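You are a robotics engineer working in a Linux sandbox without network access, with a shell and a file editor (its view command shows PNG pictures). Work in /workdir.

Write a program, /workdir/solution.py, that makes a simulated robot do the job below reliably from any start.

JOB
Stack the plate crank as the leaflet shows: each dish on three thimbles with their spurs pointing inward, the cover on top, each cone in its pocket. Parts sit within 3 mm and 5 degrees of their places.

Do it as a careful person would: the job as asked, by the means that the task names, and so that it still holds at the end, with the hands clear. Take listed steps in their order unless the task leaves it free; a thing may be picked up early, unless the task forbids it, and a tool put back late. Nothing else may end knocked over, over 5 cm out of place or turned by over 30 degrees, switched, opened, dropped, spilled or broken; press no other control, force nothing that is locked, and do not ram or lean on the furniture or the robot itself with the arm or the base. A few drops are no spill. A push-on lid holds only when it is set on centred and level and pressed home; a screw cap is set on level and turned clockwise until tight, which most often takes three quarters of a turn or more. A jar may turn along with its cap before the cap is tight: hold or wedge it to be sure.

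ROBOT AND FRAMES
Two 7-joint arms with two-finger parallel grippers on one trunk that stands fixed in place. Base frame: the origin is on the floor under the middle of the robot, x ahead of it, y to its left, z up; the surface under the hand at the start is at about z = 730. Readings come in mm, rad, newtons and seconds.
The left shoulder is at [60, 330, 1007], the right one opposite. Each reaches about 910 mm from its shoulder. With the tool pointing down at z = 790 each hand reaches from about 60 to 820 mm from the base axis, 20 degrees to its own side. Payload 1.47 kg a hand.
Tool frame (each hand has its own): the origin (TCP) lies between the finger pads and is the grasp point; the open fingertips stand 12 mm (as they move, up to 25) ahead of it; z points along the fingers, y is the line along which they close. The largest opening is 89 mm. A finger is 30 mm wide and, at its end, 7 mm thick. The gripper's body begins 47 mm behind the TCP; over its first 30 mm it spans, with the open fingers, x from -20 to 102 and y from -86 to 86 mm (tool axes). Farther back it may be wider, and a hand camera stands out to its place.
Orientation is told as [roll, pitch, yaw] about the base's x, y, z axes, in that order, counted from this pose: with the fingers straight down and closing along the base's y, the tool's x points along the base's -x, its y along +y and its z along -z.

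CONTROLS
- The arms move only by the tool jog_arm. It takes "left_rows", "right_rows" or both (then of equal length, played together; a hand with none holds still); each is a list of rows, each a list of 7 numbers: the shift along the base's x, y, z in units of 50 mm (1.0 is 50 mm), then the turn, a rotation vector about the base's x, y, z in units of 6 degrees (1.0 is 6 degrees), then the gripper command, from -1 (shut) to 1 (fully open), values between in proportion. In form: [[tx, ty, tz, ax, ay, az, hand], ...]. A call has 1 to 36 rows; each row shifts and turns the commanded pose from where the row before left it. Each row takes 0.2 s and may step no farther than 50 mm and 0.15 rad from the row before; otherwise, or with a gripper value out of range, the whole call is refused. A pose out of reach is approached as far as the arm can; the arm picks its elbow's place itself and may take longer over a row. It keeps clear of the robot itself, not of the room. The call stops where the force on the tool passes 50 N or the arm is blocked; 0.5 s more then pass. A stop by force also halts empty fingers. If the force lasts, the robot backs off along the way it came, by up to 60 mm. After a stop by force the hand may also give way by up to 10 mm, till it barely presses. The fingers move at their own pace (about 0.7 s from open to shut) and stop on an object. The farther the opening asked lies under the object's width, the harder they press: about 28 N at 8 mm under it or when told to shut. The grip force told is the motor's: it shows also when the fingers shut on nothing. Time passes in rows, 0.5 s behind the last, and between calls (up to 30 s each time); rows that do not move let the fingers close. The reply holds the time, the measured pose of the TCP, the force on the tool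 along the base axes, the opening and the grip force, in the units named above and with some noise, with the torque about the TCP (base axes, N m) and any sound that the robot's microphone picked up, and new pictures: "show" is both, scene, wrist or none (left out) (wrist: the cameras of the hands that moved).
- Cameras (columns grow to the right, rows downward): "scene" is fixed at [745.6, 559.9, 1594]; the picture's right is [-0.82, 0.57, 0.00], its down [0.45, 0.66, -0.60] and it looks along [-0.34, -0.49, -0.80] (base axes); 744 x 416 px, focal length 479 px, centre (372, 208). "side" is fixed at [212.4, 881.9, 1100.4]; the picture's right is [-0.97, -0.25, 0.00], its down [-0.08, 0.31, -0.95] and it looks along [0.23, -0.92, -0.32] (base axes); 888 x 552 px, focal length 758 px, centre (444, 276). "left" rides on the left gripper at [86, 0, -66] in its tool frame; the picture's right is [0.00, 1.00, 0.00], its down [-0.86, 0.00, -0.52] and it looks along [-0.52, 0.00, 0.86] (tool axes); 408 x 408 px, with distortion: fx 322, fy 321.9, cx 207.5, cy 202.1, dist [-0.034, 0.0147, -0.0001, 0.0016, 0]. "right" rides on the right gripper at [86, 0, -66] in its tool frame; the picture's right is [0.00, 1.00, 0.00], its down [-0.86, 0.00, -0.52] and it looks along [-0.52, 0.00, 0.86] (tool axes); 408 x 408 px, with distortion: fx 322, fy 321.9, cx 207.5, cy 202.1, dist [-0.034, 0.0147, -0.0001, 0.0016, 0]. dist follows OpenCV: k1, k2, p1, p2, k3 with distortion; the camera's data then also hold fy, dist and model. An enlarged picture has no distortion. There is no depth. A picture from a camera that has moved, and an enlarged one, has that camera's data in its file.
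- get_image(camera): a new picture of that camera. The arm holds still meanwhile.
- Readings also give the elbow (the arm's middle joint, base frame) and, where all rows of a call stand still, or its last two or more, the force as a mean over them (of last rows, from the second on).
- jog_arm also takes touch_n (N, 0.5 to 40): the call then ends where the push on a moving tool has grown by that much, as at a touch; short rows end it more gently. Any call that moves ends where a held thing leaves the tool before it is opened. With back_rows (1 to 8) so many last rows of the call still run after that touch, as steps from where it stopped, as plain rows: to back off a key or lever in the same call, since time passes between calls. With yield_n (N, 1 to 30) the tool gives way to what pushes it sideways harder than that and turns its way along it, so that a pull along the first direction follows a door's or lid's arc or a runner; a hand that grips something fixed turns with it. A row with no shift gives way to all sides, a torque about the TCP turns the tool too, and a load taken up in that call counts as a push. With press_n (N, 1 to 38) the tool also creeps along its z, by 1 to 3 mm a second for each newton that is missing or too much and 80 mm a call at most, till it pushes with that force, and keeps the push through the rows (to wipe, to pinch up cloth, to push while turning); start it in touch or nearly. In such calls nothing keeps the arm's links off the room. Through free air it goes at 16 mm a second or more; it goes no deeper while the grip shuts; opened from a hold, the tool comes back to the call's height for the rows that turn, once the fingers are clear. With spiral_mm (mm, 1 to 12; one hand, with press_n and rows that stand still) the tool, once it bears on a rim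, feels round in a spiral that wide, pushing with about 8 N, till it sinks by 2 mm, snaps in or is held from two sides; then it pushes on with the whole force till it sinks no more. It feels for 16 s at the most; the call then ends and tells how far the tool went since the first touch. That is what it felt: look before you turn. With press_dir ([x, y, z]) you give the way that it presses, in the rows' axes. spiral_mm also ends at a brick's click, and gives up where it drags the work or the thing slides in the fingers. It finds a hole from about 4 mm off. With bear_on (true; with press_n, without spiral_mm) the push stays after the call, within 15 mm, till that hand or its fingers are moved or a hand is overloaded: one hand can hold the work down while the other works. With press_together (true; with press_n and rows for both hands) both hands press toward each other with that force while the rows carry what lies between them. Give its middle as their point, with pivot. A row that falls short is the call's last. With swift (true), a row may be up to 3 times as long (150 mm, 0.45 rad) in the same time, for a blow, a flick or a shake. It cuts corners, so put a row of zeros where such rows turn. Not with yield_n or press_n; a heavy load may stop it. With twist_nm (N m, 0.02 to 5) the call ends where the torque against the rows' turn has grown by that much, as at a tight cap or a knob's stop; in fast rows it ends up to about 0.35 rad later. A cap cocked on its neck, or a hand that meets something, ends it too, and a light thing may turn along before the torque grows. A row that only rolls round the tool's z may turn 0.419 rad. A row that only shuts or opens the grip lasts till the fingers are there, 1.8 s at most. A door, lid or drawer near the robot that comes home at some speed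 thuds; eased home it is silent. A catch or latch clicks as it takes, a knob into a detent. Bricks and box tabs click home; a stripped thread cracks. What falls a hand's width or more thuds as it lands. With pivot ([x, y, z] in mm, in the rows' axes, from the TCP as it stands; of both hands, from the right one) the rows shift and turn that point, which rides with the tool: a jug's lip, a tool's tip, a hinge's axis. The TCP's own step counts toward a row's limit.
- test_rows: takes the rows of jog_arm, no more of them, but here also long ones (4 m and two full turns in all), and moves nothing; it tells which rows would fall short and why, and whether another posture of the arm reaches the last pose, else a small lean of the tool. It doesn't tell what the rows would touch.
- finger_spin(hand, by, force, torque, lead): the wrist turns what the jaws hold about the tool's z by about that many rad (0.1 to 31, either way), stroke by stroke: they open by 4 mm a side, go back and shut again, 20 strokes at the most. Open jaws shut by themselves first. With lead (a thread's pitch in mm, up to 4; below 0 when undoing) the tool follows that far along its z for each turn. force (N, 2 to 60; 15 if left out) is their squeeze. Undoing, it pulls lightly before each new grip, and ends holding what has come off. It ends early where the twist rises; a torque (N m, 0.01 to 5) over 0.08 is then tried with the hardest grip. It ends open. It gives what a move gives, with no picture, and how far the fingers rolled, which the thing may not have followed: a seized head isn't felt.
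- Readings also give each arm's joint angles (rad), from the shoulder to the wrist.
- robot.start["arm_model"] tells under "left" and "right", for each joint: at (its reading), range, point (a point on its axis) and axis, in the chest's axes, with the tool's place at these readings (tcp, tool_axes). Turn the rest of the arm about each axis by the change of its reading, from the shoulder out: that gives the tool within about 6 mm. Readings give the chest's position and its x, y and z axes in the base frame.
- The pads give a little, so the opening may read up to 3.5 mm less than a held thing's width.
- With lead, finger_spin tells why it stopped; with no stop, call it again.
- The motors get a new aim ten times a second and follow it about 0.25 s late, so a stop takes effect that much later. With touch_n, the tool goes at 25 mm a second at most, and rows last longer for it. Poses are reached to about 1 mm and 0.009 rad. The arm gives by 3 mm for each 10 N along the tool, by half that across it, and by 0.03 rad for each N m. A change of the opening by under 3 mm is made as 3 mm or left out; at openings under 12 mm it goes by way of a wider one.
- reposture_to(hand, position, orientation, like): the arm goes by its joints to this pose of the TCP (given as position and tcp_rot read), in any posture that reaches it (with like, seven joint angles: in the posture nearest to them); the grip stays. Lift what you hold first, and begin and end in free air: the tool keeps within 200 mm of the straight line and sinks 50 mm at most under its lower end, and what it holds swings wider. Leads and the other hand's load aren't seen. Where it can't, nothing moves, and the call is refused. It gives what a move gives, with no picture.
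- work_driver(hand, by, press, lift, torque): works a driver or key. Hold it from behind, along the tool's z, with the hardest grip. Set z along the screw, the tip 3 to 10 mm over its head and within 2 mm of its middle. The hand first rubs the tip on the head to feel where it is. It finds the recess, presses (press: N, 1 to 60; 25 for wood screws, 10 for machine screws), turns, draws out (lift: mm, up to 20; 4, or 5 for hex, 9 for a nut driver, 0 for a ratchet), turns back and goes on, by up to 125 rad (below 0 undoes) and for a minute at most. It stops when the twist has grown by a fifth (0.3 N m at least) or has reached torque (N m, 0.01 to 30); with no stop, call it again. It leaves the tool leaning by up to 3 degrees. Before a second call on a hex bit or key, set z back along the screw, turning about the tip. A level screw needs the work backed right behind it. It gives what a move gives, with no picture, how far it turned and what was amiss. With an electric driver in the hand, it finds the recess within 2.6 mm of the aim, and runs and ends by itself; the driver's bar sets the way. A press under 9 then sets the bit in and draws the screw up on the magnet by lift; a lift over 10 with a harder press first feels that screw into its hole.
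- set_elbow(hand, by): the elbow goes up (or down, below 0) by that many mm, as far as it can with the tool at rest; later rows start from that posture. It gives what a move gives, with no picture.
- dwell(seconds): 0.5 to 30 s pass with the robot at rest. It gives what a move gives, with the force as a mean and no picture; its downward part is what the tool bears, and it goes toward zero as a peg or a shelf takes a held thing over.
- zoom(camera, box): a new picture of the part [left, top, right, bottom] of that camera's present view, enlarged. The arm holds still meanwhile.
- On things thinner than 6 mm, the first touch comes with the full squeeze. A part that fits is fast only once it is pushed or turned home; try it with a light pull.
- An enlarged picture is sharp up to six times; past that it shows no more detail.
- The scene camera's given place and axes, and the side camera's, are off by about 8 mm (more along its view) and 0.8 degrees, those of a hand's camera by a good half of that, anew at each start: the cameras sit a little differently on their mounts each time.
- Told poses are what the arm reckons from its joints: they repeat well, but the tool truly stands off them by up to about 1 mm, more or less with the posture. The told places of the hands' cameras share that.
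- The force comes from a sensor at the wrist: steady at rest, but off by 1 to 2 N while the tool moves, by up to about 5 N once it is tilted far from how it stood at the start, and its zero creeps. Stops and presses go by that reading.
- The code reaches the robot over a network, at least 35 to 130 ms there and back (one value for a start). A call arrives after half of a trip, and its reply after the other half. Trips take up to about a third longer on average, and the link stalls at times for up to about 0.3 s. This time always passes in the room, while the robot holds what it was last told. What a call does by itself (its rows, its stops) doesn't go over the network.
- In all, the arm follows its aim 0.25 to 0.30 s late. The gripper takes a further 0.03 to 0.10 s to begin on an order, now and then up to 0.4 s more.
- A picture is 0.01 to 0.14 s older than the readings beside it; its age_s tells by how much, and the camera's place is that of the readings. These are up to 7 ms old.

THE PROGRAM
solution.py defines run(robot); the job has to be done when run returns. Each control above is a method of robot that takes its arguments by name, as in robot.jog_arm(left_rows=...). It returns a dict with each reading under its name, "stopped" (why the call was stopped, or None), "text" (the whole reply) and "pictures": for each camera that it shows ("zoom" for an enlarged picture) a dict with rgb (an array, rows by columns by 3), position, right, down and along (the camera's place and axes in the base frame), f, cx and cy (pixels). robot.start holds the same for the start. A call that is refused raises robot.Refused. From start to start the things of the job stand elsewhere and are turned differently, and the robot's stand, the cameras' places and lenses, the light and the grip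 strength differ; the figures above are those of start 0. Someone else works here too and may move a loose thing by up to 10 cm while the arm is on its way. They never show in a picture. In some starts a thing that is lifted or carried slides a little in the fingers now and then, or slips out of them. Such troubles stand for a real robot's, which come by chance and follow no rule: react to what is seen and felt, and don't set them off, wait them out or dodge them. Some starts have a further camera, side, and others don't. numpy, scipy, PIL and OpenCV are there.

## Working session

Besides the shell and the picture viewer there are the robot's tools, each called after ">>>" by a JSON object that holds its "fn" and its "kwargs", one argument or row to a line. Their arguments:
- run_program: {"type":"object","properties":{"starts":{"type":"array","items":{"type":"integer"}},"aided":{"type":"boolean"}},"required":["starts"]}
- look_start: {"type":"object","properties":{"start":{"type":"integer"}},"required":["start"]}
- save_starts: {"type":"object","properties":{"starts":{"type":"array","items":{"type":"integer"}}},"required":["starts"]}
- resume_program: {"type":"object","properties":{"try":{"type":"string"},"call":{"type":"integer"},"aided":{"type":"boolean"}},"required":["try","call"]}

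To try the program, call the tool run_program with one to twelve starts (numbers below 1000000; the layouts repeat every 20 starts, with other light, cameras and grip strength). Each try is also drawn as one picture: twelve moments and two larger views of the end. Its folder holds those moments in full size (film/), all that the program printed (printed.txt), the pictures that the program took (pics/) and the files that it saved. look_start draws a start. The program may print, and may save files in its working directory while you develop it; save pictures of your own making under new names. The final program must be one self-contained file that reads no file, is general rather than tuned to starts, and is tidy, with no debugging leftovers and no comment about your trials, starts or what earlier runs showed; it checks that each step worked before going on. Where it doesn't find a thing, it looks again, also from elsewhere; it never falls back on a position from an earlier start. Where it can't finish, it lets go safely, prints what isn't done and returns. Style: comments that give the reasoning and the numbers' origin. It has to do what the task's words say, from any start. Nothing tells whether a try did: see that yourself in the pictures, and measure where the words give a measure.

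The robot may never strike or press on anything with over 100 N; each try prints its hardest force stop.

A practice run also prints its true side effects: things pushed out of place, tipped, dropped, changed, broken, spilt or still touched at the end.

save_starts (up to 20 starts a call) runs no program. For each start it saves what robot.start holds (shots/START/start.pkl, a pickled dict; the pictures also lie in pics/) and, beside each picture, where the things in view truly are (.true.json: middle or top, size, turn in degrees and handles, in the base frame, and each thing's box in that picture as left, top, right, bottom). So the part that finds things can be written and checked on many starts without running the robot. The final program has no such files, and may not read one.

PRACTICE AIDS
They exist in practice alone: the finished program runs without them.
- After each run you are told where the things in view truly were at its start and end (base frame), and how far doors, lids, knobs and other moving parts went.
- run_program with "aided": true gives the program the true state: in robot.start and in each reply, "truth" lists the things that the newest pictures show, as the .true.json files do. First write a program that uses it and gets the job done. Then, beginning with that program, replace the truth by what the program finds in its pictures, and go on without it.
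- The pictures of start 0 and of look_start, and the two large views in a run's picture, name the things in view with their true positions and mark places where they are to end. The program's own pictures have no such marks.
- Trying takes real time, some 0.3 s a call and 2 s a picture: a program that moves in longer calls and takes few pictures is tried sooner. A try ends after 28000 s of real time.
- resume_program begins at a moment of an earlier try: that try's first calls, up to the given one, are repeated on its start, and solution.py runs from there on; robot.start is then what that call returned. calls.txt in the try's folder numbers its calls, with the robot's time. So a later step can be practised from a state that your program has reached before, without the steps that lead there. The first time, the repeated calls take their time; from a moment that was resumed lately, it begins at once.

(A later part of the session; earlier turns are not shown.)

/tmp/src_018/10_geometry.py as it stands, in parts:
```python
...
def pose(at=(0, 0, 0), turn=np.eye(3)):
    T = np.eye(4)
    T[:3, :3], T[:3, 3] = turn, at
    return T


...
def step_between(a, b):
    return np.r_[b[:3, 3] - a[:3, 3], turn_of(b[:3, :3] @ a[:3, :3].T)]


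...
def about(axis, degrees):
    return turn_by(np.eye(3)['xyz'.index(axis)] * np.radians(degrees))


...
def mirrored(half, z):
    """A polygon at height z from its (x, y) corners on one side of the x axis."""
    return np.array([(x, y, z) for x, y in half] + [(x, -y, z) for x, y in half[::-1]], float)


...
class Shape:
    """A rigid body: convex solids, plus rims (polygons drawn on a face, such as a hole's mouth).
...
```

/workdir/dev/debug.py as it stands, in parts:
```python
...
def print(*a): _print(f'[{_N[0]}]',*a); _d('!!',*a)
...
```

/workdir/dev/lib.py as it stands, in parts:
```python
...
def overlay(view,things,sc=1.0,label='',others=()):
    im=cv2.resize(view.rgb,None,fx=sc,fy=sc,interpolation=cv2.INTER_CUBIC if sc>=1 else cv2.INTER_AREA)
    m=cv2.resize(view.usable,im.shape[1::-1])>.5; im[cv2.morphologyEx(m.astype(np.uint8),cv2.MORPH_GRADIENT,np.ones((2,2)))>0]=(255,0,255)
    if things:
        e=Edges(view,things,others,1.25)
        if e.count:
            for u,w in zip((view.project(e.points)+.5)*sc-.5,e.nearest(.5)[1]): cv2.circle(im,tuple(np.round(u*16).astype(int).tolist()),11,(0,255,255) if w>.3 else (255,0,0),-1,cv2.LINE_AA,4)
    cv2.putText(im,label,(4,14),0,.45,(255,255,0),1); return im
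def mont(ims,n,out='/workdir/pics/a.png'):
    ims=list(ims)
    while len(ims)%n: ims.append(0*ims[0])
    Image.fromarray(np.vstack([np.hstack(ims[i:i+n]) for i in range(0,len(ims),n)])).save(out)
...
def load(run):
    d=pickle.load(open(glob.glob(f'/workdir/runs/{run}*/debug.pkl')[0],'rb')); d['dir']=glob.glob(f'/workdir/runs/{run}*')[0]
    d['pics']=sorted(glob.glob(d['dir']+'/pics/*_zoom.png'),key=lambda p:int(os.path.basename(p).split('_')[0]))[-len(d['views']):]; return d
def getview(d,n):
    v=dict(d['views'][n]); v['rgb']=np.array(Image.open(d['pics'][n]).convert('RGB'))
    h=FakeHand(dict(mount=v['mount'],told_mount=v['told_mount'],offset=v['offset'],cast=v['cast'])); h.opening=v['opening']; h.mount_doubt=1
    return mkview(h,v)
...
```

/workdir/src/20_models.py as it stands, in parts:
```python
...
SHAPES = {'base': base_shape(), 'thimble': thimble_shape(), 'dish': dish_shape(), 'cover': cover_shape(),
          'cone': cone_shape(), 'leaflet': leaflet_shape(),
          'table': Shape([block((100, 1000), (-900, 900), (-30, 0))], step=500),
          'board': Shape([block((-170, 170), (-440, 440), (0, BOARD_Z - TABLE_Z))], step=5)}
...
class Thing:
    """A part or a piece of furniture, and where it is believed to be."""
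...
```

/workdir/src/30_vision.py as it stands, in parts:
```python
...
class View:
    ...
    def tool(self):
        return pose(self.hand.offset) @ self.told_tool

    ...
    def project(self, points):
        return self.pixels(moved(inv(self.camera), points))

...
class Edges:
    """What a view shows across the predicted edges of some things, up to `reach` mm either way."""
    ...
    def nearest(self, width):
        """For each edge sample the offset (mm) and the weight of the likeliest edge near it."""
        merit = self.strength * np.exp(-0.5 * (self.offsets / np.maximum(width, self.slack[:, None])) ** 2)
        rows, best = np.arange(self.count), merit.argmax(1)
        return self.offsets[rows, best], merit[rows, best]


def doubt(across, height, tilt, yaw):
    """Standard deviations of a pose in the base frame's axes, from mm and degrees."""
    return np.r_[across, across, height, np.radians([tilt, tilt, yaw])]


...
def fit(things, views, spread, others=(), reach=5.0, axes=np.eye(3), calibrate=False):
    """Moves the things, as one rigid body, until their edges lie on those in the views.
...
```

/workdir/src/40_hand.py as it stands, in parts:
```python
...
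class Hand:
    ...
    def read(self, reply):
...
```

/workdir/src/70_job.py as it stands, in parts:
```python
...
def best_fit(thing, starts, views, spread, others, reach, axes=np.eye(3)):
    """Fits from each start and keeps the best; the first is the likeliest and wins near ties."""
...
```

```bash
cd /workdir && cat > dev/f.sh <<'EOF'
#!/bin/bash
# f.sh RUN from to [width] [extra -v pattern]
awk -F'[][ ]' -v a=$2 -v b=$3 '$2>=a && $2<=b' /workdir/runs/$1*/debug.txt | grep -v "STOP.*as much" | grep -vE "${5:-zzzz}" | sed -E 's/^\[([0-9]+) [0-9]+s\] +/\1 /' | cut -c1-${4:-170}
EOF
chmod +x dev/f.sh; dev/f.sh 022 150 240 165 'measure_stack|short|fingers [1-9]'
```

```text
154 fingers 0 0.0 [-1.   0.7  0.2]
154 !! Trying again: dropped on purpose.
163 stock 2s pink dish [301.  98. 739.], blue dish [256. 263. 738.] t3, white dish [425. 338. 742.], green dish [415. 104. 740.], cover [519. 185. 741.], orange cone
163 plan thimble (339.5,-195.2,753.8) y-112.9 t90.0 NONE 0.3s
163 plan thimble (339.5,-195.2,753.8) y-112.9 t90.0 NONE 0.2s
163 plan thimble (339.5,-195.2,753.8) y-112.9 t90.0 NONE 0.3s
163 plan thimble (339.5,-195.2,753.8) y-112.9 t90.0 NONE 0.3s
163 plan thimble (339.5,-195.2,753.8) y-112.9 t90.0 NONE 0.3s
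163 plan thimble (339.5,-195.2,753.8) y-112.9 t90.0 NONE 0.1s
163 plan thimble (339.5,-195.2,753.8) y-112.9 t90.0 NONE 0.1s
163 plan thimble (339.5,-195.2,753.8) y-112.9 t90.0 NONE 0.1s
163 plan thimble (339.5,-195.2,753.8) y-112.9 t90.0 NONE 0.1s
163 plan thimble (339.5,-195.2,753.8) y-112.9 t90.0 NONE 0.1s
164 plan thimble (300.5,-293.8,743.0) y-155.2 t0.1 right cost 0.6 to (351.4,-35.3,758.0) y-59.7 t0.0 L0/0 w22 az90 lean0 at[ 0.  0. 37.] tw -74/-15 0.1s
168 sight v36 thimble q0.70 (299.7,-293.0,742.2) y-155.1 t0.0 d(-0.8,0.8,0.2|-0.0,0.0,0.1) n18
170 feel False d(0.4,-0.0,0.6|0.2,0.1,-0.1) [ 0.   0.  -0.2] 35.9
171 fingers 0 21.9 [ 0.   0.2 -0.4]
176 measure_held v37 thimble q0.63 (351.2,-35.3,803.6) y-59.8 t0.2 d(0.1,-0.1,-0.2|-0.1,0.1,0.1) n1
176 measure_held v37 thimble q0.63 (351.3,-35.2,803.7) y-59.8 t0.2 d(0.2,-0.1,-0.2|-0.1,0.1,0.1) n27
178 feel True d(0.1,-0.3,1.8|-0.1,-0.2,-0.1) [-0.1  0.3 -0.1] 21.9
181 check v38 thimble q0.72 (351.7,-35.5,758.1) y-65.0 t0.2 d(0.3,-0.2,0.4|-0.1,0.2,-5.3) n1
181 !! Trying again: the thimble sits 0.5 mm and 5.3 degrees off its place (edges matched: 72%).
182 plan thimble (351.7,-35.5,758.1) y-65.0 t0.2 right cost 1.2 to (351.4,-35.3,758.0) y-59.7 t0.0 L0/0 w22 az30 lean0 at[ 0.  0. 37.] tw -80/-75 0.2s
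186 sight v39 thimble q0.73 (351.8,-35.3,758.3) y-65.1 t0.1 d(0.1,0.2,0.2|0.0,-0.1,-0.1) n18
188 feel False d(0.2,0.0,0.4|0.2,0.1,0.2) [-0.1  0.3 -0.3] 36.7
189 fingers 0 21.9 [-0.2  0.1 -0.4]
192 measure_held v40 thimble q0.62 (351.3,-35.0,803.6) y-59.7 t0.2 d(-0.0,-0.0,0.1|-0.0,0.1,0.1) n1
192 measure_held v40 thimble q0.62 (351.3,-34.9,803.5) y-59.7 t0.2 d(-0.0,-0.0,0.2|-0.0,0.1,0.1) n27
194 feel True d(0.1,0.0,2.2|-0.1,-0.1,-0.1) [-0.1  0.  -0.3] 21.9
197 check v41 thimble q0.69 (352.4,-35.2,758.2) y-59.8 t0.2 d(0.6,-0.0,0.0|-0.1,0.1,-0.1) n1
197 #### step blue dish [('drop', 0.3, 15)]
198 plan blue dish (256.4,263.3,738.5) y0.0 t2.8 right cost 1.9 to (380.7,-85.4,767.0) y60.3 t0.0 L3/0 w8 az-90 lean0 at[41.  0. 32.] tw -30/-69 0.4s
202 sight v42 blue dish q0.97 (257.0,260.6,741.7) y135.0 t0.2 d(0.5,-2.7,3.2|-2.7,-1.1,0.0) n1
204 feel False d(0.2,0.1,0.4|-0.1,0.0,0.1) [-0.1  0.2 -0.5] 24.8
205 fingers 0 7.3 [-0.3  0.4 -0.4]
210 fingers 0 0.0 [0.  0.6 0.1]
210 !! Trying again: dropped on purpose.
217 stock 1s white dish [425. 338. 742.], cover [519. 185. 741.], orange cone [ 479. -493.  742.], yellow cone [ 560. -492.  742.], thimble [ 231. -475.  742.], thim
218 plan blue dish (297.3,210.9,741.8) y0.0 t0.1 right cost 1.0 to (380.7,-85.4,767.0) y-179.7 t0.0 L0/0 w8 az-90 lean0 at[41.  0. 32.] tw -10/49 0.2s
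221 sight v46 blue dish q0.98 (297.3,212.0,741.6) y150.0 t0.1 d(0.1,1.1,-0.4|-0.1,0.0,0.0) n1
223 feel False d(-0.2,0.0,0.1|0.0,-0.3,0.0) [ 0.   0.3 -0.4] 24.3
224 fingers 0 0.0 [ 0.   0.3 -0.4]
225 !! Trying again: the jaws closed to 0 mm on the blue dish.
226 plan blue dish (297.3,212.0,741.6) y150.0 t0.1 right cost 1.1 to (380.7,-85.4,767.0) y-179.7 t0.0 L0/0 w8 az-90 lean0 at[41.  0. 32.] tw 67/49 0.3s
229 sight v47 blue dish q0.09 (290.8,208.0,742.0) y-135.0 t0.0 d(-6.6,-4.1,-0.0|-0.0,0.0,0.0) n1
236 stock 0s cover [519. 185. 741.], orange cone [ 479. -493.  742.], yellow cone [ 560. -492.  742.], thimble [ 231. -475.  742.], thimble [ 441. -368.  743.], thim
236 !! Trying again: the blue dish isn't where it was seen.
237 plan blue dish (381.0,208.9,742.5) y0.0 t0.4 right cost 1.0 to (380.7,-85.4,767.0) y-59.7 t0.0 L0/0 w8 az90 lean0 at[41.  0. 32.] tw -89/-1 0.3s
240 sight v51 blue dish q0.95 (380.6,209.2,741.6) y-120.0 t0.0 d(-0.4,0.3,-0.4|-0.0,-0.0,0.0) n1
```

```bash
cd /workdir && dev/f.sh 022 300 538 150 'short|fingers [1-9]|stock'
```

```text
300 fingers 0 15.9 [-0.4  0.3 -0.5]
305 fingers 0 0.0 [ 0.4  0.  -0.1]
305 !! Trying again: dropped on purpose.
314 plan orange cone (395.7,-344.5,750.8) y87.2 t89.8 right cost 10.3 to (399.6,-235.0,742.0) y180.0 t0.0 L35/55 w9.5 az-180 lean55 at[23. -0. 45.] tw
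315 plan orange cone (399.6,-235.0,742.0) y180.0 t0.0 right cost 2.5 to (295.4,-41.8,758.0) y-179.7 t0.0 L0/0 w21 az163 lean0 at[ 5.  1. 32.] tw -33/-
319 sight v65 orange cone q0.84 (394.8,-344.6,750.1) y25.8 t90.0 d(-0.9,-0.0,0.1|-0.0,0.0,-0.1) n9
323 feel False d(-0.5,0.4,0.6|-0.1,0.2,0.1) [-1.8  1.1  0.5] 23.5
324 fingers 0 9.2 [-1.5  1.   0.9]
325 STOP stopped in row 2 (right hand): the held thing left the tool; the commanded pose is now the measured one [([392.7, -389.4, 797.1], 0.0)]
325 !! Trying again: the right hand ended 2 mm from its goal (stopped in row 2 (right hand): the held thing left the tool; the commanded pose is now t
334 plan orange cone (396.1,-335.0,750.5) y-1.4 t89.9 right cost 10.6 to (399.6,-235.0,742.0) y150.0 t0.0 L35/55 w9.5 az-107 lean55 at[ 7. 22. 45.] tw
335 plan orange cone (399.6,-235.0,742.0) y150.0 t0.0 right cost 2.5 to (295.4,-41.8,758.0) y-179.7 t0.0 L0/0 w21 az-163 lean0 at[ 5. -1. 32.] tw -29/
340 sight v69 orange cone q0.82 (396.1,-334.6,750.0) y-1.8 t90.0 d(-0.0,0.4,-0.1|-0.0,0.0,-0.4) n9
344 feel False d(-0.2,-0.1,0.4|0.3,-0.3,0.1) [-1.6  1.1  0.5] 23.5
345 fingers 0 7.3 [-1.6  1.1  0.6]
350 feel True d(-0.3,0.7,8.7|-0.2,0.1,-0.2) [-0.9  1.   1.6] 7.3
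353 plan orange cone (399.6,-235.0,742.0) y150.0 t0.0 right cost 2.5 to (295.4,-41.8,758.0) y-179.7 t0.0 L0/0 w21 az-163 lean0 at[ 5. -1. 32.] tw -29/
358 sight v70 orange cone q0.82 (395.8,-236.4,742.0) y148.9 t0.1 d(-3.8,-1.4,-0.0|-0.0,0.1,-1.1) n18
360 feel False d(0.4,0.6,0.6|-0.2,-0.0,0.0) [-0.8  0.2 -0.6] 30.8
361 fingers 0 21.3 [-0.8  0.3 -0.6]
366 measure_held v71 orange cone q0.68 (295.4,-41.4,803.0) y-179.7 t1.0 d(-0.3,-0.4,-0.5|0.3,1.0,-0.1) n1
366 measure_held v71 orange cone q0.76 (296.4,-41.1,804.1) y-178.9 t3.9 d(0.8,-0.4,-1.6|0.8,3.9,-0.9) n27
366 measure_held v71 orange cone q0.76 (296.5,-40.9,804.2) y-178.8 t4.1 d(0.1,-0.1,-0.2|0.2,0.2,-0.1) n1
366 measure_stack v71 base q0.74 L1145 (380.4,-85.0,741.4) y-179.9 t0.0 d(-0.3,0.4,-0.6|0.0,-0.0,-0.2)
368 feel True d(0.7,0.1,5.1|0.2,-0.1,-0.0) [-1.1  0.1  0. ] 21.3
369 SPIRAL ] right joints allow a turn about the tool's z of: [2.443, -3.665] the right tool went since the first touch: [-0.1, -1.9, 0.1] chest posit
369 !! The orange cone stopped 2.7 mm above its seat; aiming again.
371 measure_held v72 orange cone q0.80 (295.6,-40.7,803.0) y-179.6 t0.6 d(0.0,0.0,0.1|-0.0,0.4,0.0) n1
371 measure_held v72 orange cone q0.81 (295.4,-40.8,802.7) y-179.7 t0.9 d(-0.2,0.0,0.4|0.0,0.7,0.1) n27
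371 measure_stack v72 base q0.76 L1164 (380.8,-86.2,741.8) y-179.3 t0.0 d(0.1,-0.8,-0.2|0.0,0.0,0.4)
373 feel True d(0.2,0.2,4.5|0.1,0.1,0.2) [-0.7  0.4 -0.2] 21.3
374 SPIRAL ] right joints allow a turn about the tool's z of: [2.443, -3.665] the right tool went since the first touch: [1.0, -2.0, 0.1] chest positi
374 !! The orange cone stopped 2.3 mm above its seat; aiming again.
376 measure_held v73 orange cone q0.81 (294.4,-41.3,803.0) y-179.6 t0.2 d(0.0,0.0,0.1|-0.0,0.2,0.0) n1
376 measure_held v73 orange cone q0.81 (294.3,-41.4,802.7) y-179.8 t0.3 d(-0.2,-0.0,0.4|-0.0,0.4,0.2) n27
376 measure_stack v73 base q0.75 L1146 (381.7,-87.9,741.3) y-178.8 t0.0 d(1.1,-2.5,-0.7|0.0,-0.0,0.9)
378 feel True d(0.3,1.0,5.2|-0.0,0.2,0.1) [-0.5  0.2 -0.1] 21.3
379 SPIRAL ] right joints allow a turn about the tool's z of: [2.443, -3.665] the right tool went since the first touch: [-1.8, -2.5, 0.1] chest posit
379 !! The orange cone stopped 2.8 mm above its seat; aiming again.
379 !! Trying again: the orange cone won't go home.
383 feel True d(0.3,0.2,7.9|0.1,0.1,0.0) [-0.5  0.4  0. ] 21.3
386 plan orange cone (399.6,-235.0,742.0) y180.0 t0.0 right cost 2.5 to (295.4,-41.8,758.0) y-179.7 t0.0 L0/0 w21 az163 lean0 at[ 5.  1. 32.] tw -33/-
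390 sight v74 orange cone q0.78 (399.0,-234.5,742.0) y179.3 t0.1 d(-0.6,0.5,-0.0|-0.0,0.1,-0.7) n18
392 feel False d(-0.7,-0.2,0.5|0.0,-0.1,0.1) [-0.8  0.4 -0.3] 31.6
393 fingers 0 20.8 [-0.8  0.4 -0.4]
398 measure_held v75 orange cone q0.77 (295.4,-41.5,803.3) y-179.6 t2.2 d(-0.2,-0.1,-0.6|0.5,2.1,-0.2) n1
398 measure_held v75 orange cone q0.81 (295.6,-41.5,803.2) y-179.6 t4.6 d(0.0,-0.1,-0.4|0.8,4.5,-0.3) n27
398 measure_stack v75 base q0.77 L1043 (380.4,-88.4,742.0) y-178.1 t0.0 d(-0.3,-3.0,0.0|0.0,-0.0,1.6)
400 measure_held v76 orange cone q0.82 (294.5,-47.1,803.4) y-178.0 t1.8 d(0.2,-0.1,0.0|0.2,1.7,-0.0) n1
400 measure_held v76 orange cone q0.82 (294.5,-47.1,803.2) y-178.1 t3.0 d(0.3,-0.1,0.3|0.4,2.9,0.1) n27
400 measure_stack v76 base q0.77 L1114 (380.5,-88.4,742.0) y-178.1 t0.1 d(-0.2,-3.1,-0.0|0.0,-0.0,1.6)
402 feel True d(-0.1,0.1,7.1|-0.1,0.0,0.2) [-1.2  0.8 -0.3] 20.8
403 SPIRAL ] right joints allow a turn about the tool's z of: [1.92, -4.014] the right tool went since the first touch: [-0.5, -0.9, -4.0] chest posit
406 measure_stack v77 base q0.50 L569 (381.4,-87.5,742.1) y-177.9 t0.0 d(0.7,-2.1,0.1|0.0,0.0,1.8)
406 check v77 orange cone q0.76 (294.4,-48.0,758.1) y-176.4 t0.3 d(-0.4,-1.3,0.1|0.1,0.3,1.5) n1
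406 #### step yellow cone [('drop', 0.4, -25)]
407 plan yellow cone (560.2,-491.6,742.0) y-120.7 t0.1 right cost 3.6 to (295.7,-85.8,758.0) y-179.7 t0.0 L0/0 w16 az90 lean0 at[ 0.  0. 32.] tw -13/-
411 sight v78 yellow cone q0.77 (557.2,-492.6,742.1) y-6.8 t0.2 d(-3.1,-1.0,0.1|0.0,-0.2,113.9) n18
412 plan yellow cone (557.2,-492.6,742.1) y-6.8 t0.2 right cost 2.8 to (295.7,-85.8,758.0) y-179.7 t0.0 L0/0 w16 az-90 lean0 at[ 0.  0. 32.] tw -79/44
416 sight v79 yellow cone q0.85 (558.0,-492.4,742.1) y-4.8 t0.1 d(0.8,0.2,0.1|0.1,0.1,2.0) n18
418 feel False d(0.2,-0.1,-0.3|-0.2,-0.1,0.2) [-0.6  0.6 -0.3] 26.7
419 fingers 0 15.9 [-0.6  0.5  0. ]
424 fingers 0 0.0 [-1.8  1.  -0.6]
424 !! Trying again: dropped on purpose.
432 plan yellow cone (451.1,-337.7,751.0) y65.6 t89.9 right cost 12.6 to (424.6,-235.0,742.0) y180.0 t0.0 L35/55 w9.5 az-107 lean55 at[ 7. 22. 45.] tw
433 plan yellow cone (424.6,-235.0,742.0) y180.0 t0.0 right cost 3.7 to (295.7,-85.8,758.0) y-179.7 t0.0 L0/0 w16 az90 lean0 at[ 0.  0. 32.] tw -105/-
437 sight v83 yellow cone q0.76 (450.8,-337.2,750.0) y65.3 t89.9 d(-0.3,0.5,-0.1|-0.0,-0.0,-0.3) n9
441 feel False d(0.4,0.5,0.4|-0.1,-0.0,0.2) [-2.2  1.1 -0.5] 23.5
442 fingers 0 7.6 [-2.2  1.1 -0.6]
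447 feel True d(-0.4,0.3,7.7|0.1,0.1,-0.0) [-1.6  1.7  1.9] 7.3
450 plan yellow cone (424.6,-235.0,742.0) y180.0 t0.0 right cost 3.7 to (295.7,-85.8,758.0) y-179.7 t0.0 L0/0 w16 az90 lean0 at[ 0.  0. 32.] tw -105/-
454 sight v84 yellow cone q0.87 (422.7,-236.9,742.1) y175.5 t0.1 d(-1.9,-1.8,0.1|0.1,0.0,-4.5) n18
456 feel False d(0.1,-0.4,0.6|-0.1,-0.0,0.2) [-0.8  0.6 -0.3] 25.9
457 fingers 0 15.9 [-0.9  0.7 -0.4]
464 measure_held v85 yellow cone q0.86 (295.3,-85.9,803.4) y-179.8 t2.0 d(-0.4,0.1,-0.2|0.0,2.0,0.1) n1
464 measure_held v85 yellow cone q0.89 (295.3,-85.8,802.3) y-179.5 t6.4 d(-0.6,0.1,1.0|0.0,6.5,-0.2) n27
464 measure_stack v85 base q0.53 L1088 (381.1,-88.4,741.0) y-178.9 t0.0 d(0.4,-3.0,-1.0|0.0,-0.0,0.8)
466 measure_held v86 yellow cone q0.88 (296.1,-89.9,801.9) y-178.8 t1.6 d(-0.0,0.0,0.3|0.0,1.6,0.0) n1
466 measure_held v86 yellow cone q0.89 (296.1,-89.6,801.0) y-178.6 t4.3 d(-0.3,0.0,1.2|0.1,4.3,-0.2) n27
466 measure_stack v86 base q0.54 L1120 (381.2,-88.3,740.9) y-178.8 t0.0 d(0.5,-2.9,-1.1|0.0,-0.0,0.9)
468 feel True d(0.4,-0.5,6.9|-0.2,0.1,0.1) [-1.1  0.4 -0.3] 15.9
469 SPIRAL  right joints allow a turn about the tool's z of: [1.571, -5.236] the right tool went since the first touch: [-0.4, 0.8, -2.7] chest positi
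472 measure_stack v87 base q0.79 L665 (380.5,-87.0,740.8) y-178.0 t0.0 d(-0.1,-1.7,-1.2|0.0,-0.0,1.6)
472 check v87 yellow cone q0.70 (296.1,-90.3,757.0) y-178.2 t0.2 d(0.5,-0.4,0.3|-0.1,0.1,-0.2) n1
472 #### step purple cone [('drop', 0.5, 20)]
473 plan purple cone (544.3,-259.2,742.5) y164.6 t0.1 right cost 2.7 to (295.9,-129.8,758.0) y-179.7 t0.0 L0/0 w16 az-90 lean0 at[ 0.  0. 32.] tw 66/5
477 sight v88 purple cone q0.80 (544.3,-259.6,742.0) y165.5 t0.1 d(-0.0,-0.4,0.0|-0.1,-0.1,0.9) n18
479 feel False d(0.5,0.4,0.6|0.1,0.1,-0.2) [-1.   0.6 -0.2] 25.9
480 fingers 0 15.9 [-0.9  0.7 -0.2]
485 fingers 0 0.0 [-1.3  1.   0.4]
485 !! Trying again: dropped on purpose.
494 plan purple cone (443.8,-154.2,750.5) y122.2 t89.9 right cost 12.6 to (449.6,-210.1,742.0) y-150.0 t0.0 L35/55 w9.5 az-107 lean55 at[ 7. 22. 45.] 
495 plan purple cone (449.6,-210.1,742.0) y-150.0 t0.0 right cost 3.4 to (295.9,-129.8,758.0) y-179.7 t0.0 L0/0 w16 az90 lean0 at[ 0.  0. 32.] tw -77/
499 sight v92 purple cone q0.85 (443.8,-153.4,750.0) y122.3 t89.9 d(-0.0,0.8,-0.1|-0.0,-0.1,0.1) n9
503 feel False d(-0.1,0.1,0.4|0.2,0.1,0.1) [-1.5  0.2 -1.2] 23.5
504 fingers 0 7.6 [-1.6  0.1 -1.3]
509 feel True d(0.0,0.0,8.1|-0.2,-0.0,-0.2) [-2.6  1.8  1.8] 7.6
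512 plan purple cone (449.6,-210.1,742.0) y-150.0 t0.0 right cost 3.4 to (295.9,-129.8,758.0) y-179.7 t0.0 L0/0 w16 az90 lean0 at[ 0.  0. 32.] tw -77/
516 sight v93 purple cone q0.87 (449.7,-212.4,741.9) y-153.5 t0.1 d(0.1,-2.3,-0.1|0.1,0.1,-3.5) n18
518 feel False d(-0.1,-0.0,0.7|-0.2,-0.2,-0.1) [-1.   0.4 -0.1] 25.9
519 fingers 0 15.9 [-1.1  0.5  0. ]
524 measure_held v94 purple cone q0.83 (296.4,-130.5,801.4) y-179.9 t1.8 d(0.1,-0.0,1.1|-0.1,-1.7,0.2) n1
524 measure_held v94 purple cone q0.83 (296.3,-129.6,798.9) y-179.7 t6.3 d(-0.9,0.1,3.6|-0.1,6.3,-0.0) n27
524 measure_stack v94 base q0.44 L1228 (380.7,-86.8,740.8) y-178.5 t0.0 d(0.0,-1.5,-1.2|0.0,-0.0,1.2)
526 feel True d(-0.2,0.3,11.2|0.1,-0.1,0.2) [-0.9  0.5  0.5] 15.9
526 !! The purple cone stopped 8.7 mm above its seat; aiming again.
528 measure_held v95 purple cone q0.81 (296.4,-130.2,803.0) y179.8 t0.3 d(-0.1,0.0,0.3|-0.0,0.2,0.2) n1
528 measure_held v95 purple cone q0.82 (296.3,-130.0,802.6) y179.7 t0.6 d(-0.3,0.1,0.6|-0.1,0.6,0.3) n27
528 measure_stack v95 base q0.47 L1238 (380.8,-87.5,740.8) y-178.5 t0.0 d(0.1,-2.1,-1.2|0.0,0.0,1.2)
530 measure_held v96 purple cone q0.80 (297.1,-133.8,801.4) y-178.8 t0.3 d(-0.1,0.0,0.1|-0.1,0.1,0.1) n1
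530 measure_held v96 purple cone q0.81 (297.0,-133.6,799.7) y-178.4 t8.2 d(-0.3,0.1,1.7|0.0,8.0,-0.2) n27
530 measure_stack v96 base q0.67 L1223 (380.4,-88.5,741.7) y-177.9 t0.0 d(-0.3,-3.1,-0.3|0.0,-0.0,1.8)
532 feel True d(-0.0,0.0,4.0|-0.2,0.0,0.1) [-0.8  0.4  0.4] 15.9
533 SPIRAL  right joints allow a turn about the tool's z of: [1.571, -5.411] the right tool went since the first touch: [-2.4, -3.4, 0.1] chest positi
536 measure_stack v97 base q0.45 L625 (378.5,-84.2,742.1) y-178.4 t0.0 d(-2.2,1.1,0.1|0.0,-0.0,1.3)
536 check v97 purple cone q0.51 (294.3,-132.5,757.6) y179.9 t1.6 d(-0.4,-2.0,-0.5|1.6,0.0,-1.7) n1
536 !! The crank is stacked.
```

View /workdir/runs/022_start5/film.png

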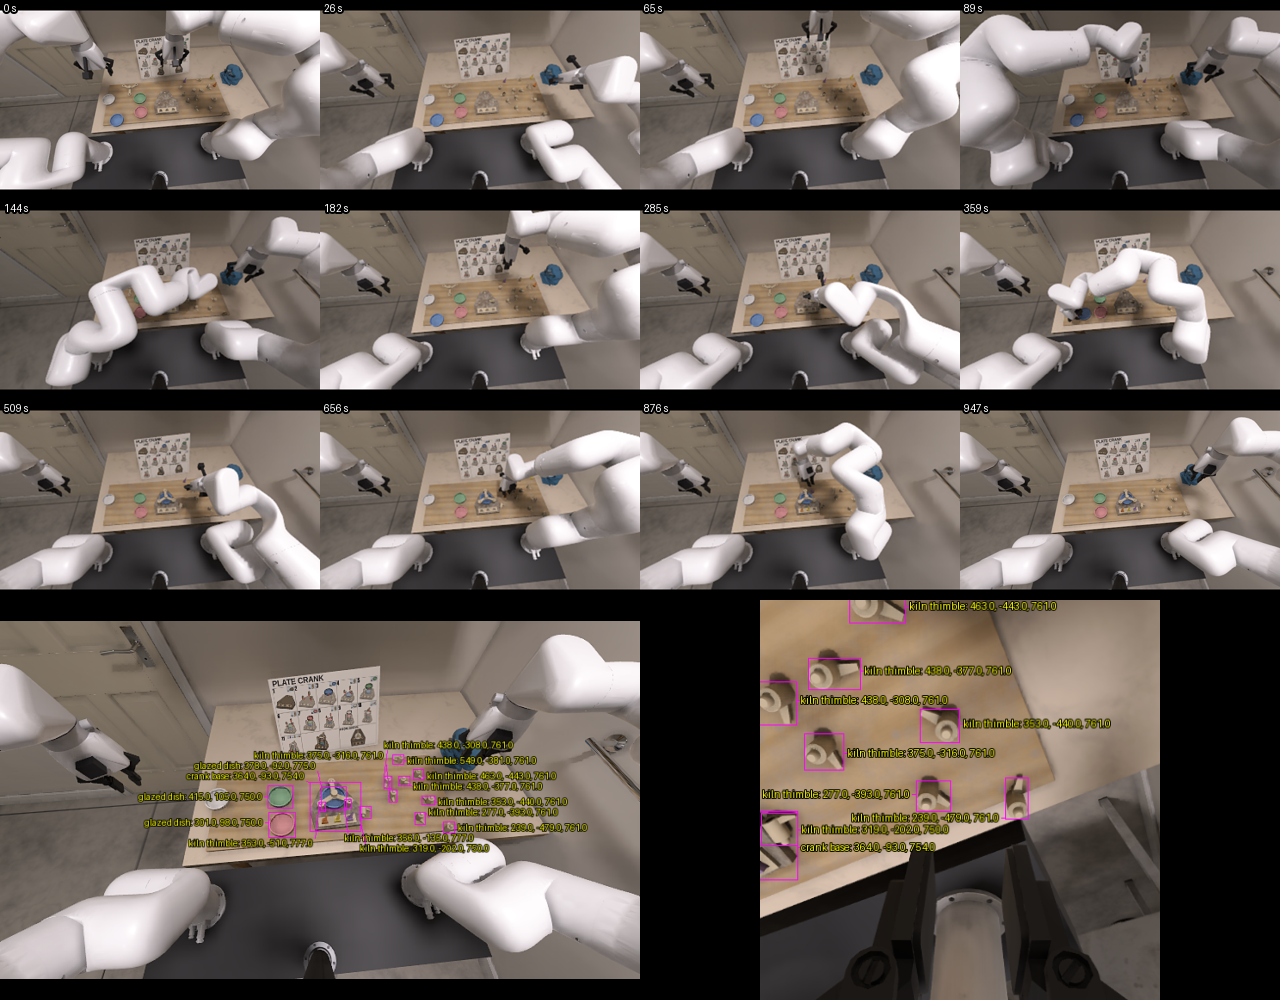

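```bash
cd /workdir && cat > dev/t12.py <<'EOF'
exec(open('/workdir/dev/lib.py').read())
ims=[]
for run,n in (('022',71),('022',85),('019_start44',71),('019_start58',79)):
    d=load(run); v=getview(d,n); l=[l for l in d['log'] if l[1]==n and l[0]=='measure_held'][0]
    t=Thing('cone',l[5]); uv=v.project(t.corners); c=(uv.min(0)+uv.max(0))/2; h=(uv.max(0)-uv.min(0)).max()/2+12
    sc=600/(2*h); o=overlay(v,[t],sc); x,y=np.maximum(((c-h)*sc).astype(int),0); o=np.pad(o,((0,600),(0,600),(0,0)))[y:y+600,x+100:x+500]; ims.append(o)
mont(ims,4)
EOF
python3 dev/t12.py
```

```text
(no output)
```

View /workdir/pics/a.png

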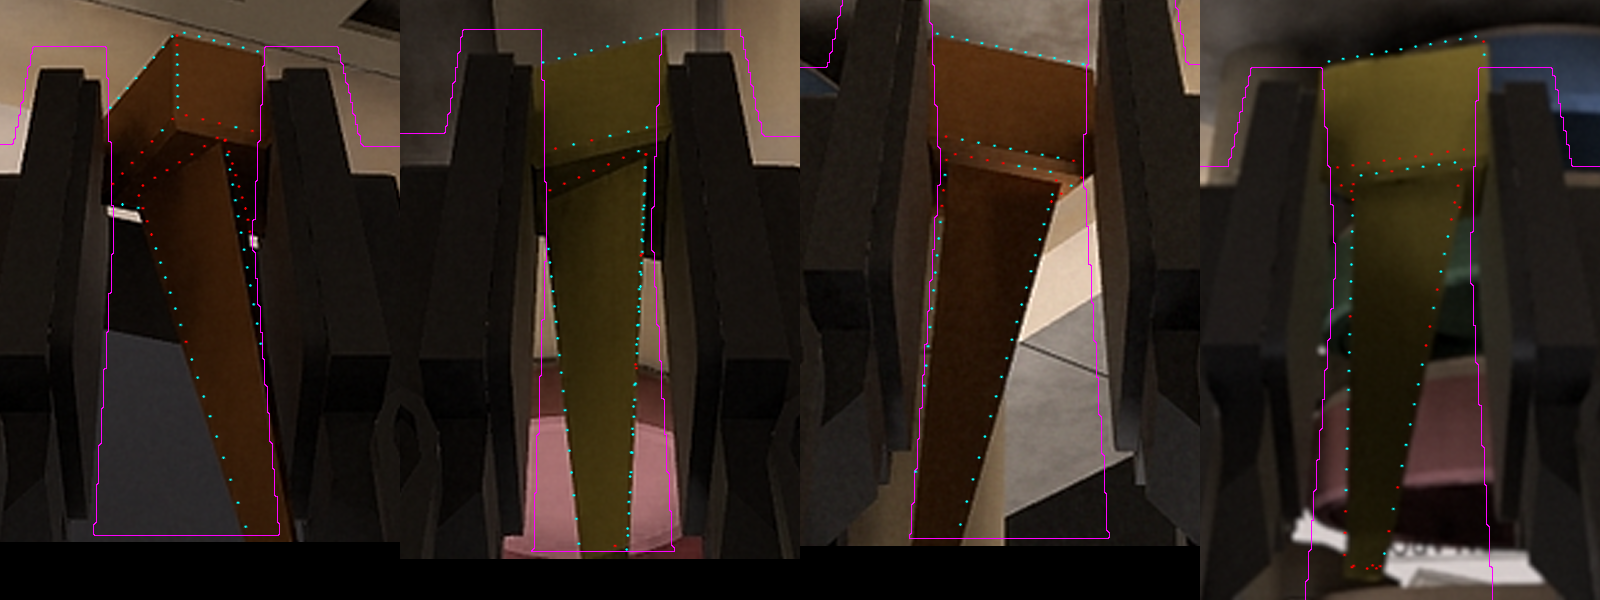

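```bash
cd /workdir && cat > dev/t13.py <<'EOF'
exec(open('/workdir/dev/lib.py').read())
data=[]
for run in ('018_start3','019_start42','019_start44','019_start51','019_start58','022'):
    d=load(run); seen=set(); cnt=collections.Counter()
    for l in d['log']:
        if l[3][0][0]=='cone' and l[0] in('sight','measure_held') and (l[1],l[0]) not in seen and l[2]>.55 and cnt[l[0]]<(7 if run=='022' else 3):
            seen.add((l[1],l[0])); cnt[l[0]]+=1; v=getview(d,l[1]); v.signal=None; data.append([l[0],v,l[3][0][1] if l[0]=='sight' else l[5]])
print(len(data))
P=dict(h=15.5,fx=8,bx=-8,fw=11,bw=6,sx=-6.6,sfx=5,sw=7.05,H=57,tx=-2,tfx=1.5,ty=5.65,tw=2.05)
def mk(P):
    g=lambda k:P[k]; foot=[(g('fx'),g('fw')),(g('bx'),g('bw'))]; h=g('h'); H=g('H')
    sp=[(g('sx'),0,h),(g('sfx'),g('sw'),h),(g('sfx'),-g('sw'),h),(g('tx'),g('ty'),H),(g('tfx'),g('ty')+g('tw'),H),(g('tfx'),g('ty')-g('tw'),H)]
    return Shape([np.vstack([mirrored(foot,0),mirrored(foot,h)]),np.array(sp)])
def score(P,show=False):
    SHAPES['cone']=mk(P); out=collections.defaultdict(list); T=[]
    for who,v,p in data:
        t=Thing('cone',p)
        if who=='sight': q=fit([t],[v],doubt(2,.4,.3,3),(),2)[0]
        else: q=fit([t],[v],np.r_[1.5,.8,1,np.radians([.7,2,.6])],(),2,v.tool[:3,:3])[0]; s=step_between(inv(v.tool)@p,inv(v.tool)@t.pose); T.append([s[0],s[2],np.degrees(s[4])])
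        e=Edges(v,[t],(),1.25); o,m=e.nearest(.5); out[who].append(np.average(m*np.exp(-.5*(o/.4)**2),weights=e.lengths))
    if show: print({k:round(np.mean(x),3) for k,x in out.items()},'x,z,tilt mean',np.mean(T,0).round(2),'sd',np.std(T,0).round(2),flush=True)
    return np.mean([np.mean(x) for x in out.values()])
best=score(P,1)
for step in (.6,.3):
    for k in P:
        for sg in (1,-1):
            while True:
                Q=dict(P); Q[k]=round(P[k]+sg*step*(2 if k=='H' else 1),2); s=score(Q)
                if s>best+.0015: best,P=s,Q
                else: break
    print(P); score(P,1)
EOF
timeout 560 python3 dev/t13.py
```

```text
44
{'sight': np.float64(0.766), 'measure_held': np.float64(0.688)} x,z,tilt mean [-0.12 -0.31  0.45] sd [0.64 0.47 1.04]
{'h': 15.5, 'fx': 8, 'bx': -8, 'fw': 11, 'bw': 6, 'sx': -6.6, 'sfx': 5.6, 'sw': 7.05, 'H': 57, 'tx': -2, 'tfx': 1.5, 'ty': 5.65, 'tw': 2.05}
{'sight': np.float64(0.774), 'measure_held': np.float64(0.688)} x,z,tilt mean [-0.19 -0.23  0.21] sd [0.65 0.58 0.73]
{'h': 15.5, 'fx': 8, 'bx': -8, 'fw': 11, 'bw': 6, 'sx': -6.3, 'sfx': 5.6, 'sw': 7.05, 'H': 57, 'tx': -1.7, 'tfx': 1.5, 'ty': 5.65, 'tw': 2.05}
{'sight': np.float64(0.774), 'measure_held': np.float64(0.694)} x,z,tilt mean [-0.09 -0.34  0.36] sd [0.61 0.47 0.8 ]
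```

```bash
cd /workdir && sed -i '/^best=score/,$d' dev/t13.py && cat >> dev/t13.py <<'EOF'
P.update(sfx=5.6,sx=-6.3,tx=-1.7)
def wide():
    G=[]
    for who,v,p in data:
        if who=='sight': continue
        t=Thing('cone',p); sp=np.r_[1.5,.8,1,np.radians([.7,2,.6])]; R=v.tool[:3,:3]; q=best_fit(t,[p],[v],sp,(),3,R)
        s=Thing('cone',p); held=inv(v.tool)@p
        st=[v.tool@pose((x,0,z+15),about('y',a))@pose((0,0,-15))@held for x,z,a in itertools.product((0,-6,6),(0,4),(0,-12,12))]
        g=best_fit(s,st,[v],sp*(3,1,4,1,4,2),(),5,R)-q; e=step_between(held,inv(v.tool)@s.pose); G.append(f'{g:.2f}/{np.degrees(e[4]):.0f}')
    print(' '.join(G))
for h,H in ((15.5,57),(16.3,57),(17,57),(17,58.5),(17.7,58.5)):
    Q=dict(P,h=h,H=H); print(h,H,end=' '); score(Q,1); wide()
EOF
timeout 560 python3 dev/t13.py
```

```text
44
15.5 57 {'sight': np.float64(0.774), 'measure_held': np.float64(0.694)} x,z,tilt mean [-0.09 -0.34  0.36] sd [0.61 0.47 0.8 ]
0.00/-0 0.01/-1 0.02/-2 0.02/0 0.00/2 -0.01/4 0.04/7 0.01/7 0.03/7 -0.00/9 0.03/9 -0.01/8 0.00/0 0.04/2 0.00/5 0.02/4 0.00/1 -0.00/1 0.04/4 0.01/3 0.05/7 0.02/4
16.3 57 {'sight': np.float64(0.697), 'measure_held': np.float64(0.683)} x,z,tilt mean [-0.21 -0.12 -0.13] sd [0.71 0.37 1.56]
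0.02/5 -0.02/-5 0.07/3 0.01/-2 0.06/6 0.01/0 0.01/3 0.02/-5 0.02/3 0.01/5 0.05/5 0.06/4 0.01/-3 0.06/-2 0.02/-1 0.01/3 0.00/-1 0.01/-1 0.01/2 0.00/1 0.03/4 0.00/2
17 57 {'sight': np.float64(0.693), 'measure_held': np.float64(0.685)} x,z,tilt mean [-0.38  0.1  -0.55] sd [0.63 0.31 1.3 ]
0.01/-6 0.04/-7 -0.02/-7 0.02/-5 0.10/2 0.01/-3 0.00/0 0.08/-0 -0.00/0 -0.00/0 0.02/3 -0.02/0 0.03/-5 0.04/-4 0.06/-4 -0.00/1 0.02/-3 0.00/-2 0.00/0 0.02/-1 -0.00/2 0.02/-1
17 58.5 {'sight': np.float64(0.663), 'measure_held': np.float64(0.677)} x,z,tilt mean [-0.6   0.4  -0.69] sd [0.69 0.4  1.4 ]
0.03/1 0.03/-6 -0.02/2 0.01/-5 0.08/4 0.01/-1 0.02/1 0.09/-7 -0.01/2 0.00/3 -0.00/3 0.03/1 0.01/-5 0.01/-4 0.03/-3 0.01/1 0.02/-3 0.00/-3 0.00/1 0.00/-0 0.03/2 0.02/-0
17.7 58.5 {'sight': np.float64(0.66), 'measure_held': np.float64(0.654)} x,z,tilt mean [-0.83  0.59 -1.51] sd [0.76 0.35 1.04]
0.03/-1 0.04/-8 0.02/-9 0.06/-7 0.04/-2 0.02/-4 -0.01/-2 -0.00/-2 0.00/-2 0.04/-2 0.01/-0 0.01/-2 0.03/-7 -0.00/-0 0.04/-5 -0.01/-0 0.01/-4 0.04/-4 0.01/-0 0.02/-2 0.02/-0 0.04/-2
```

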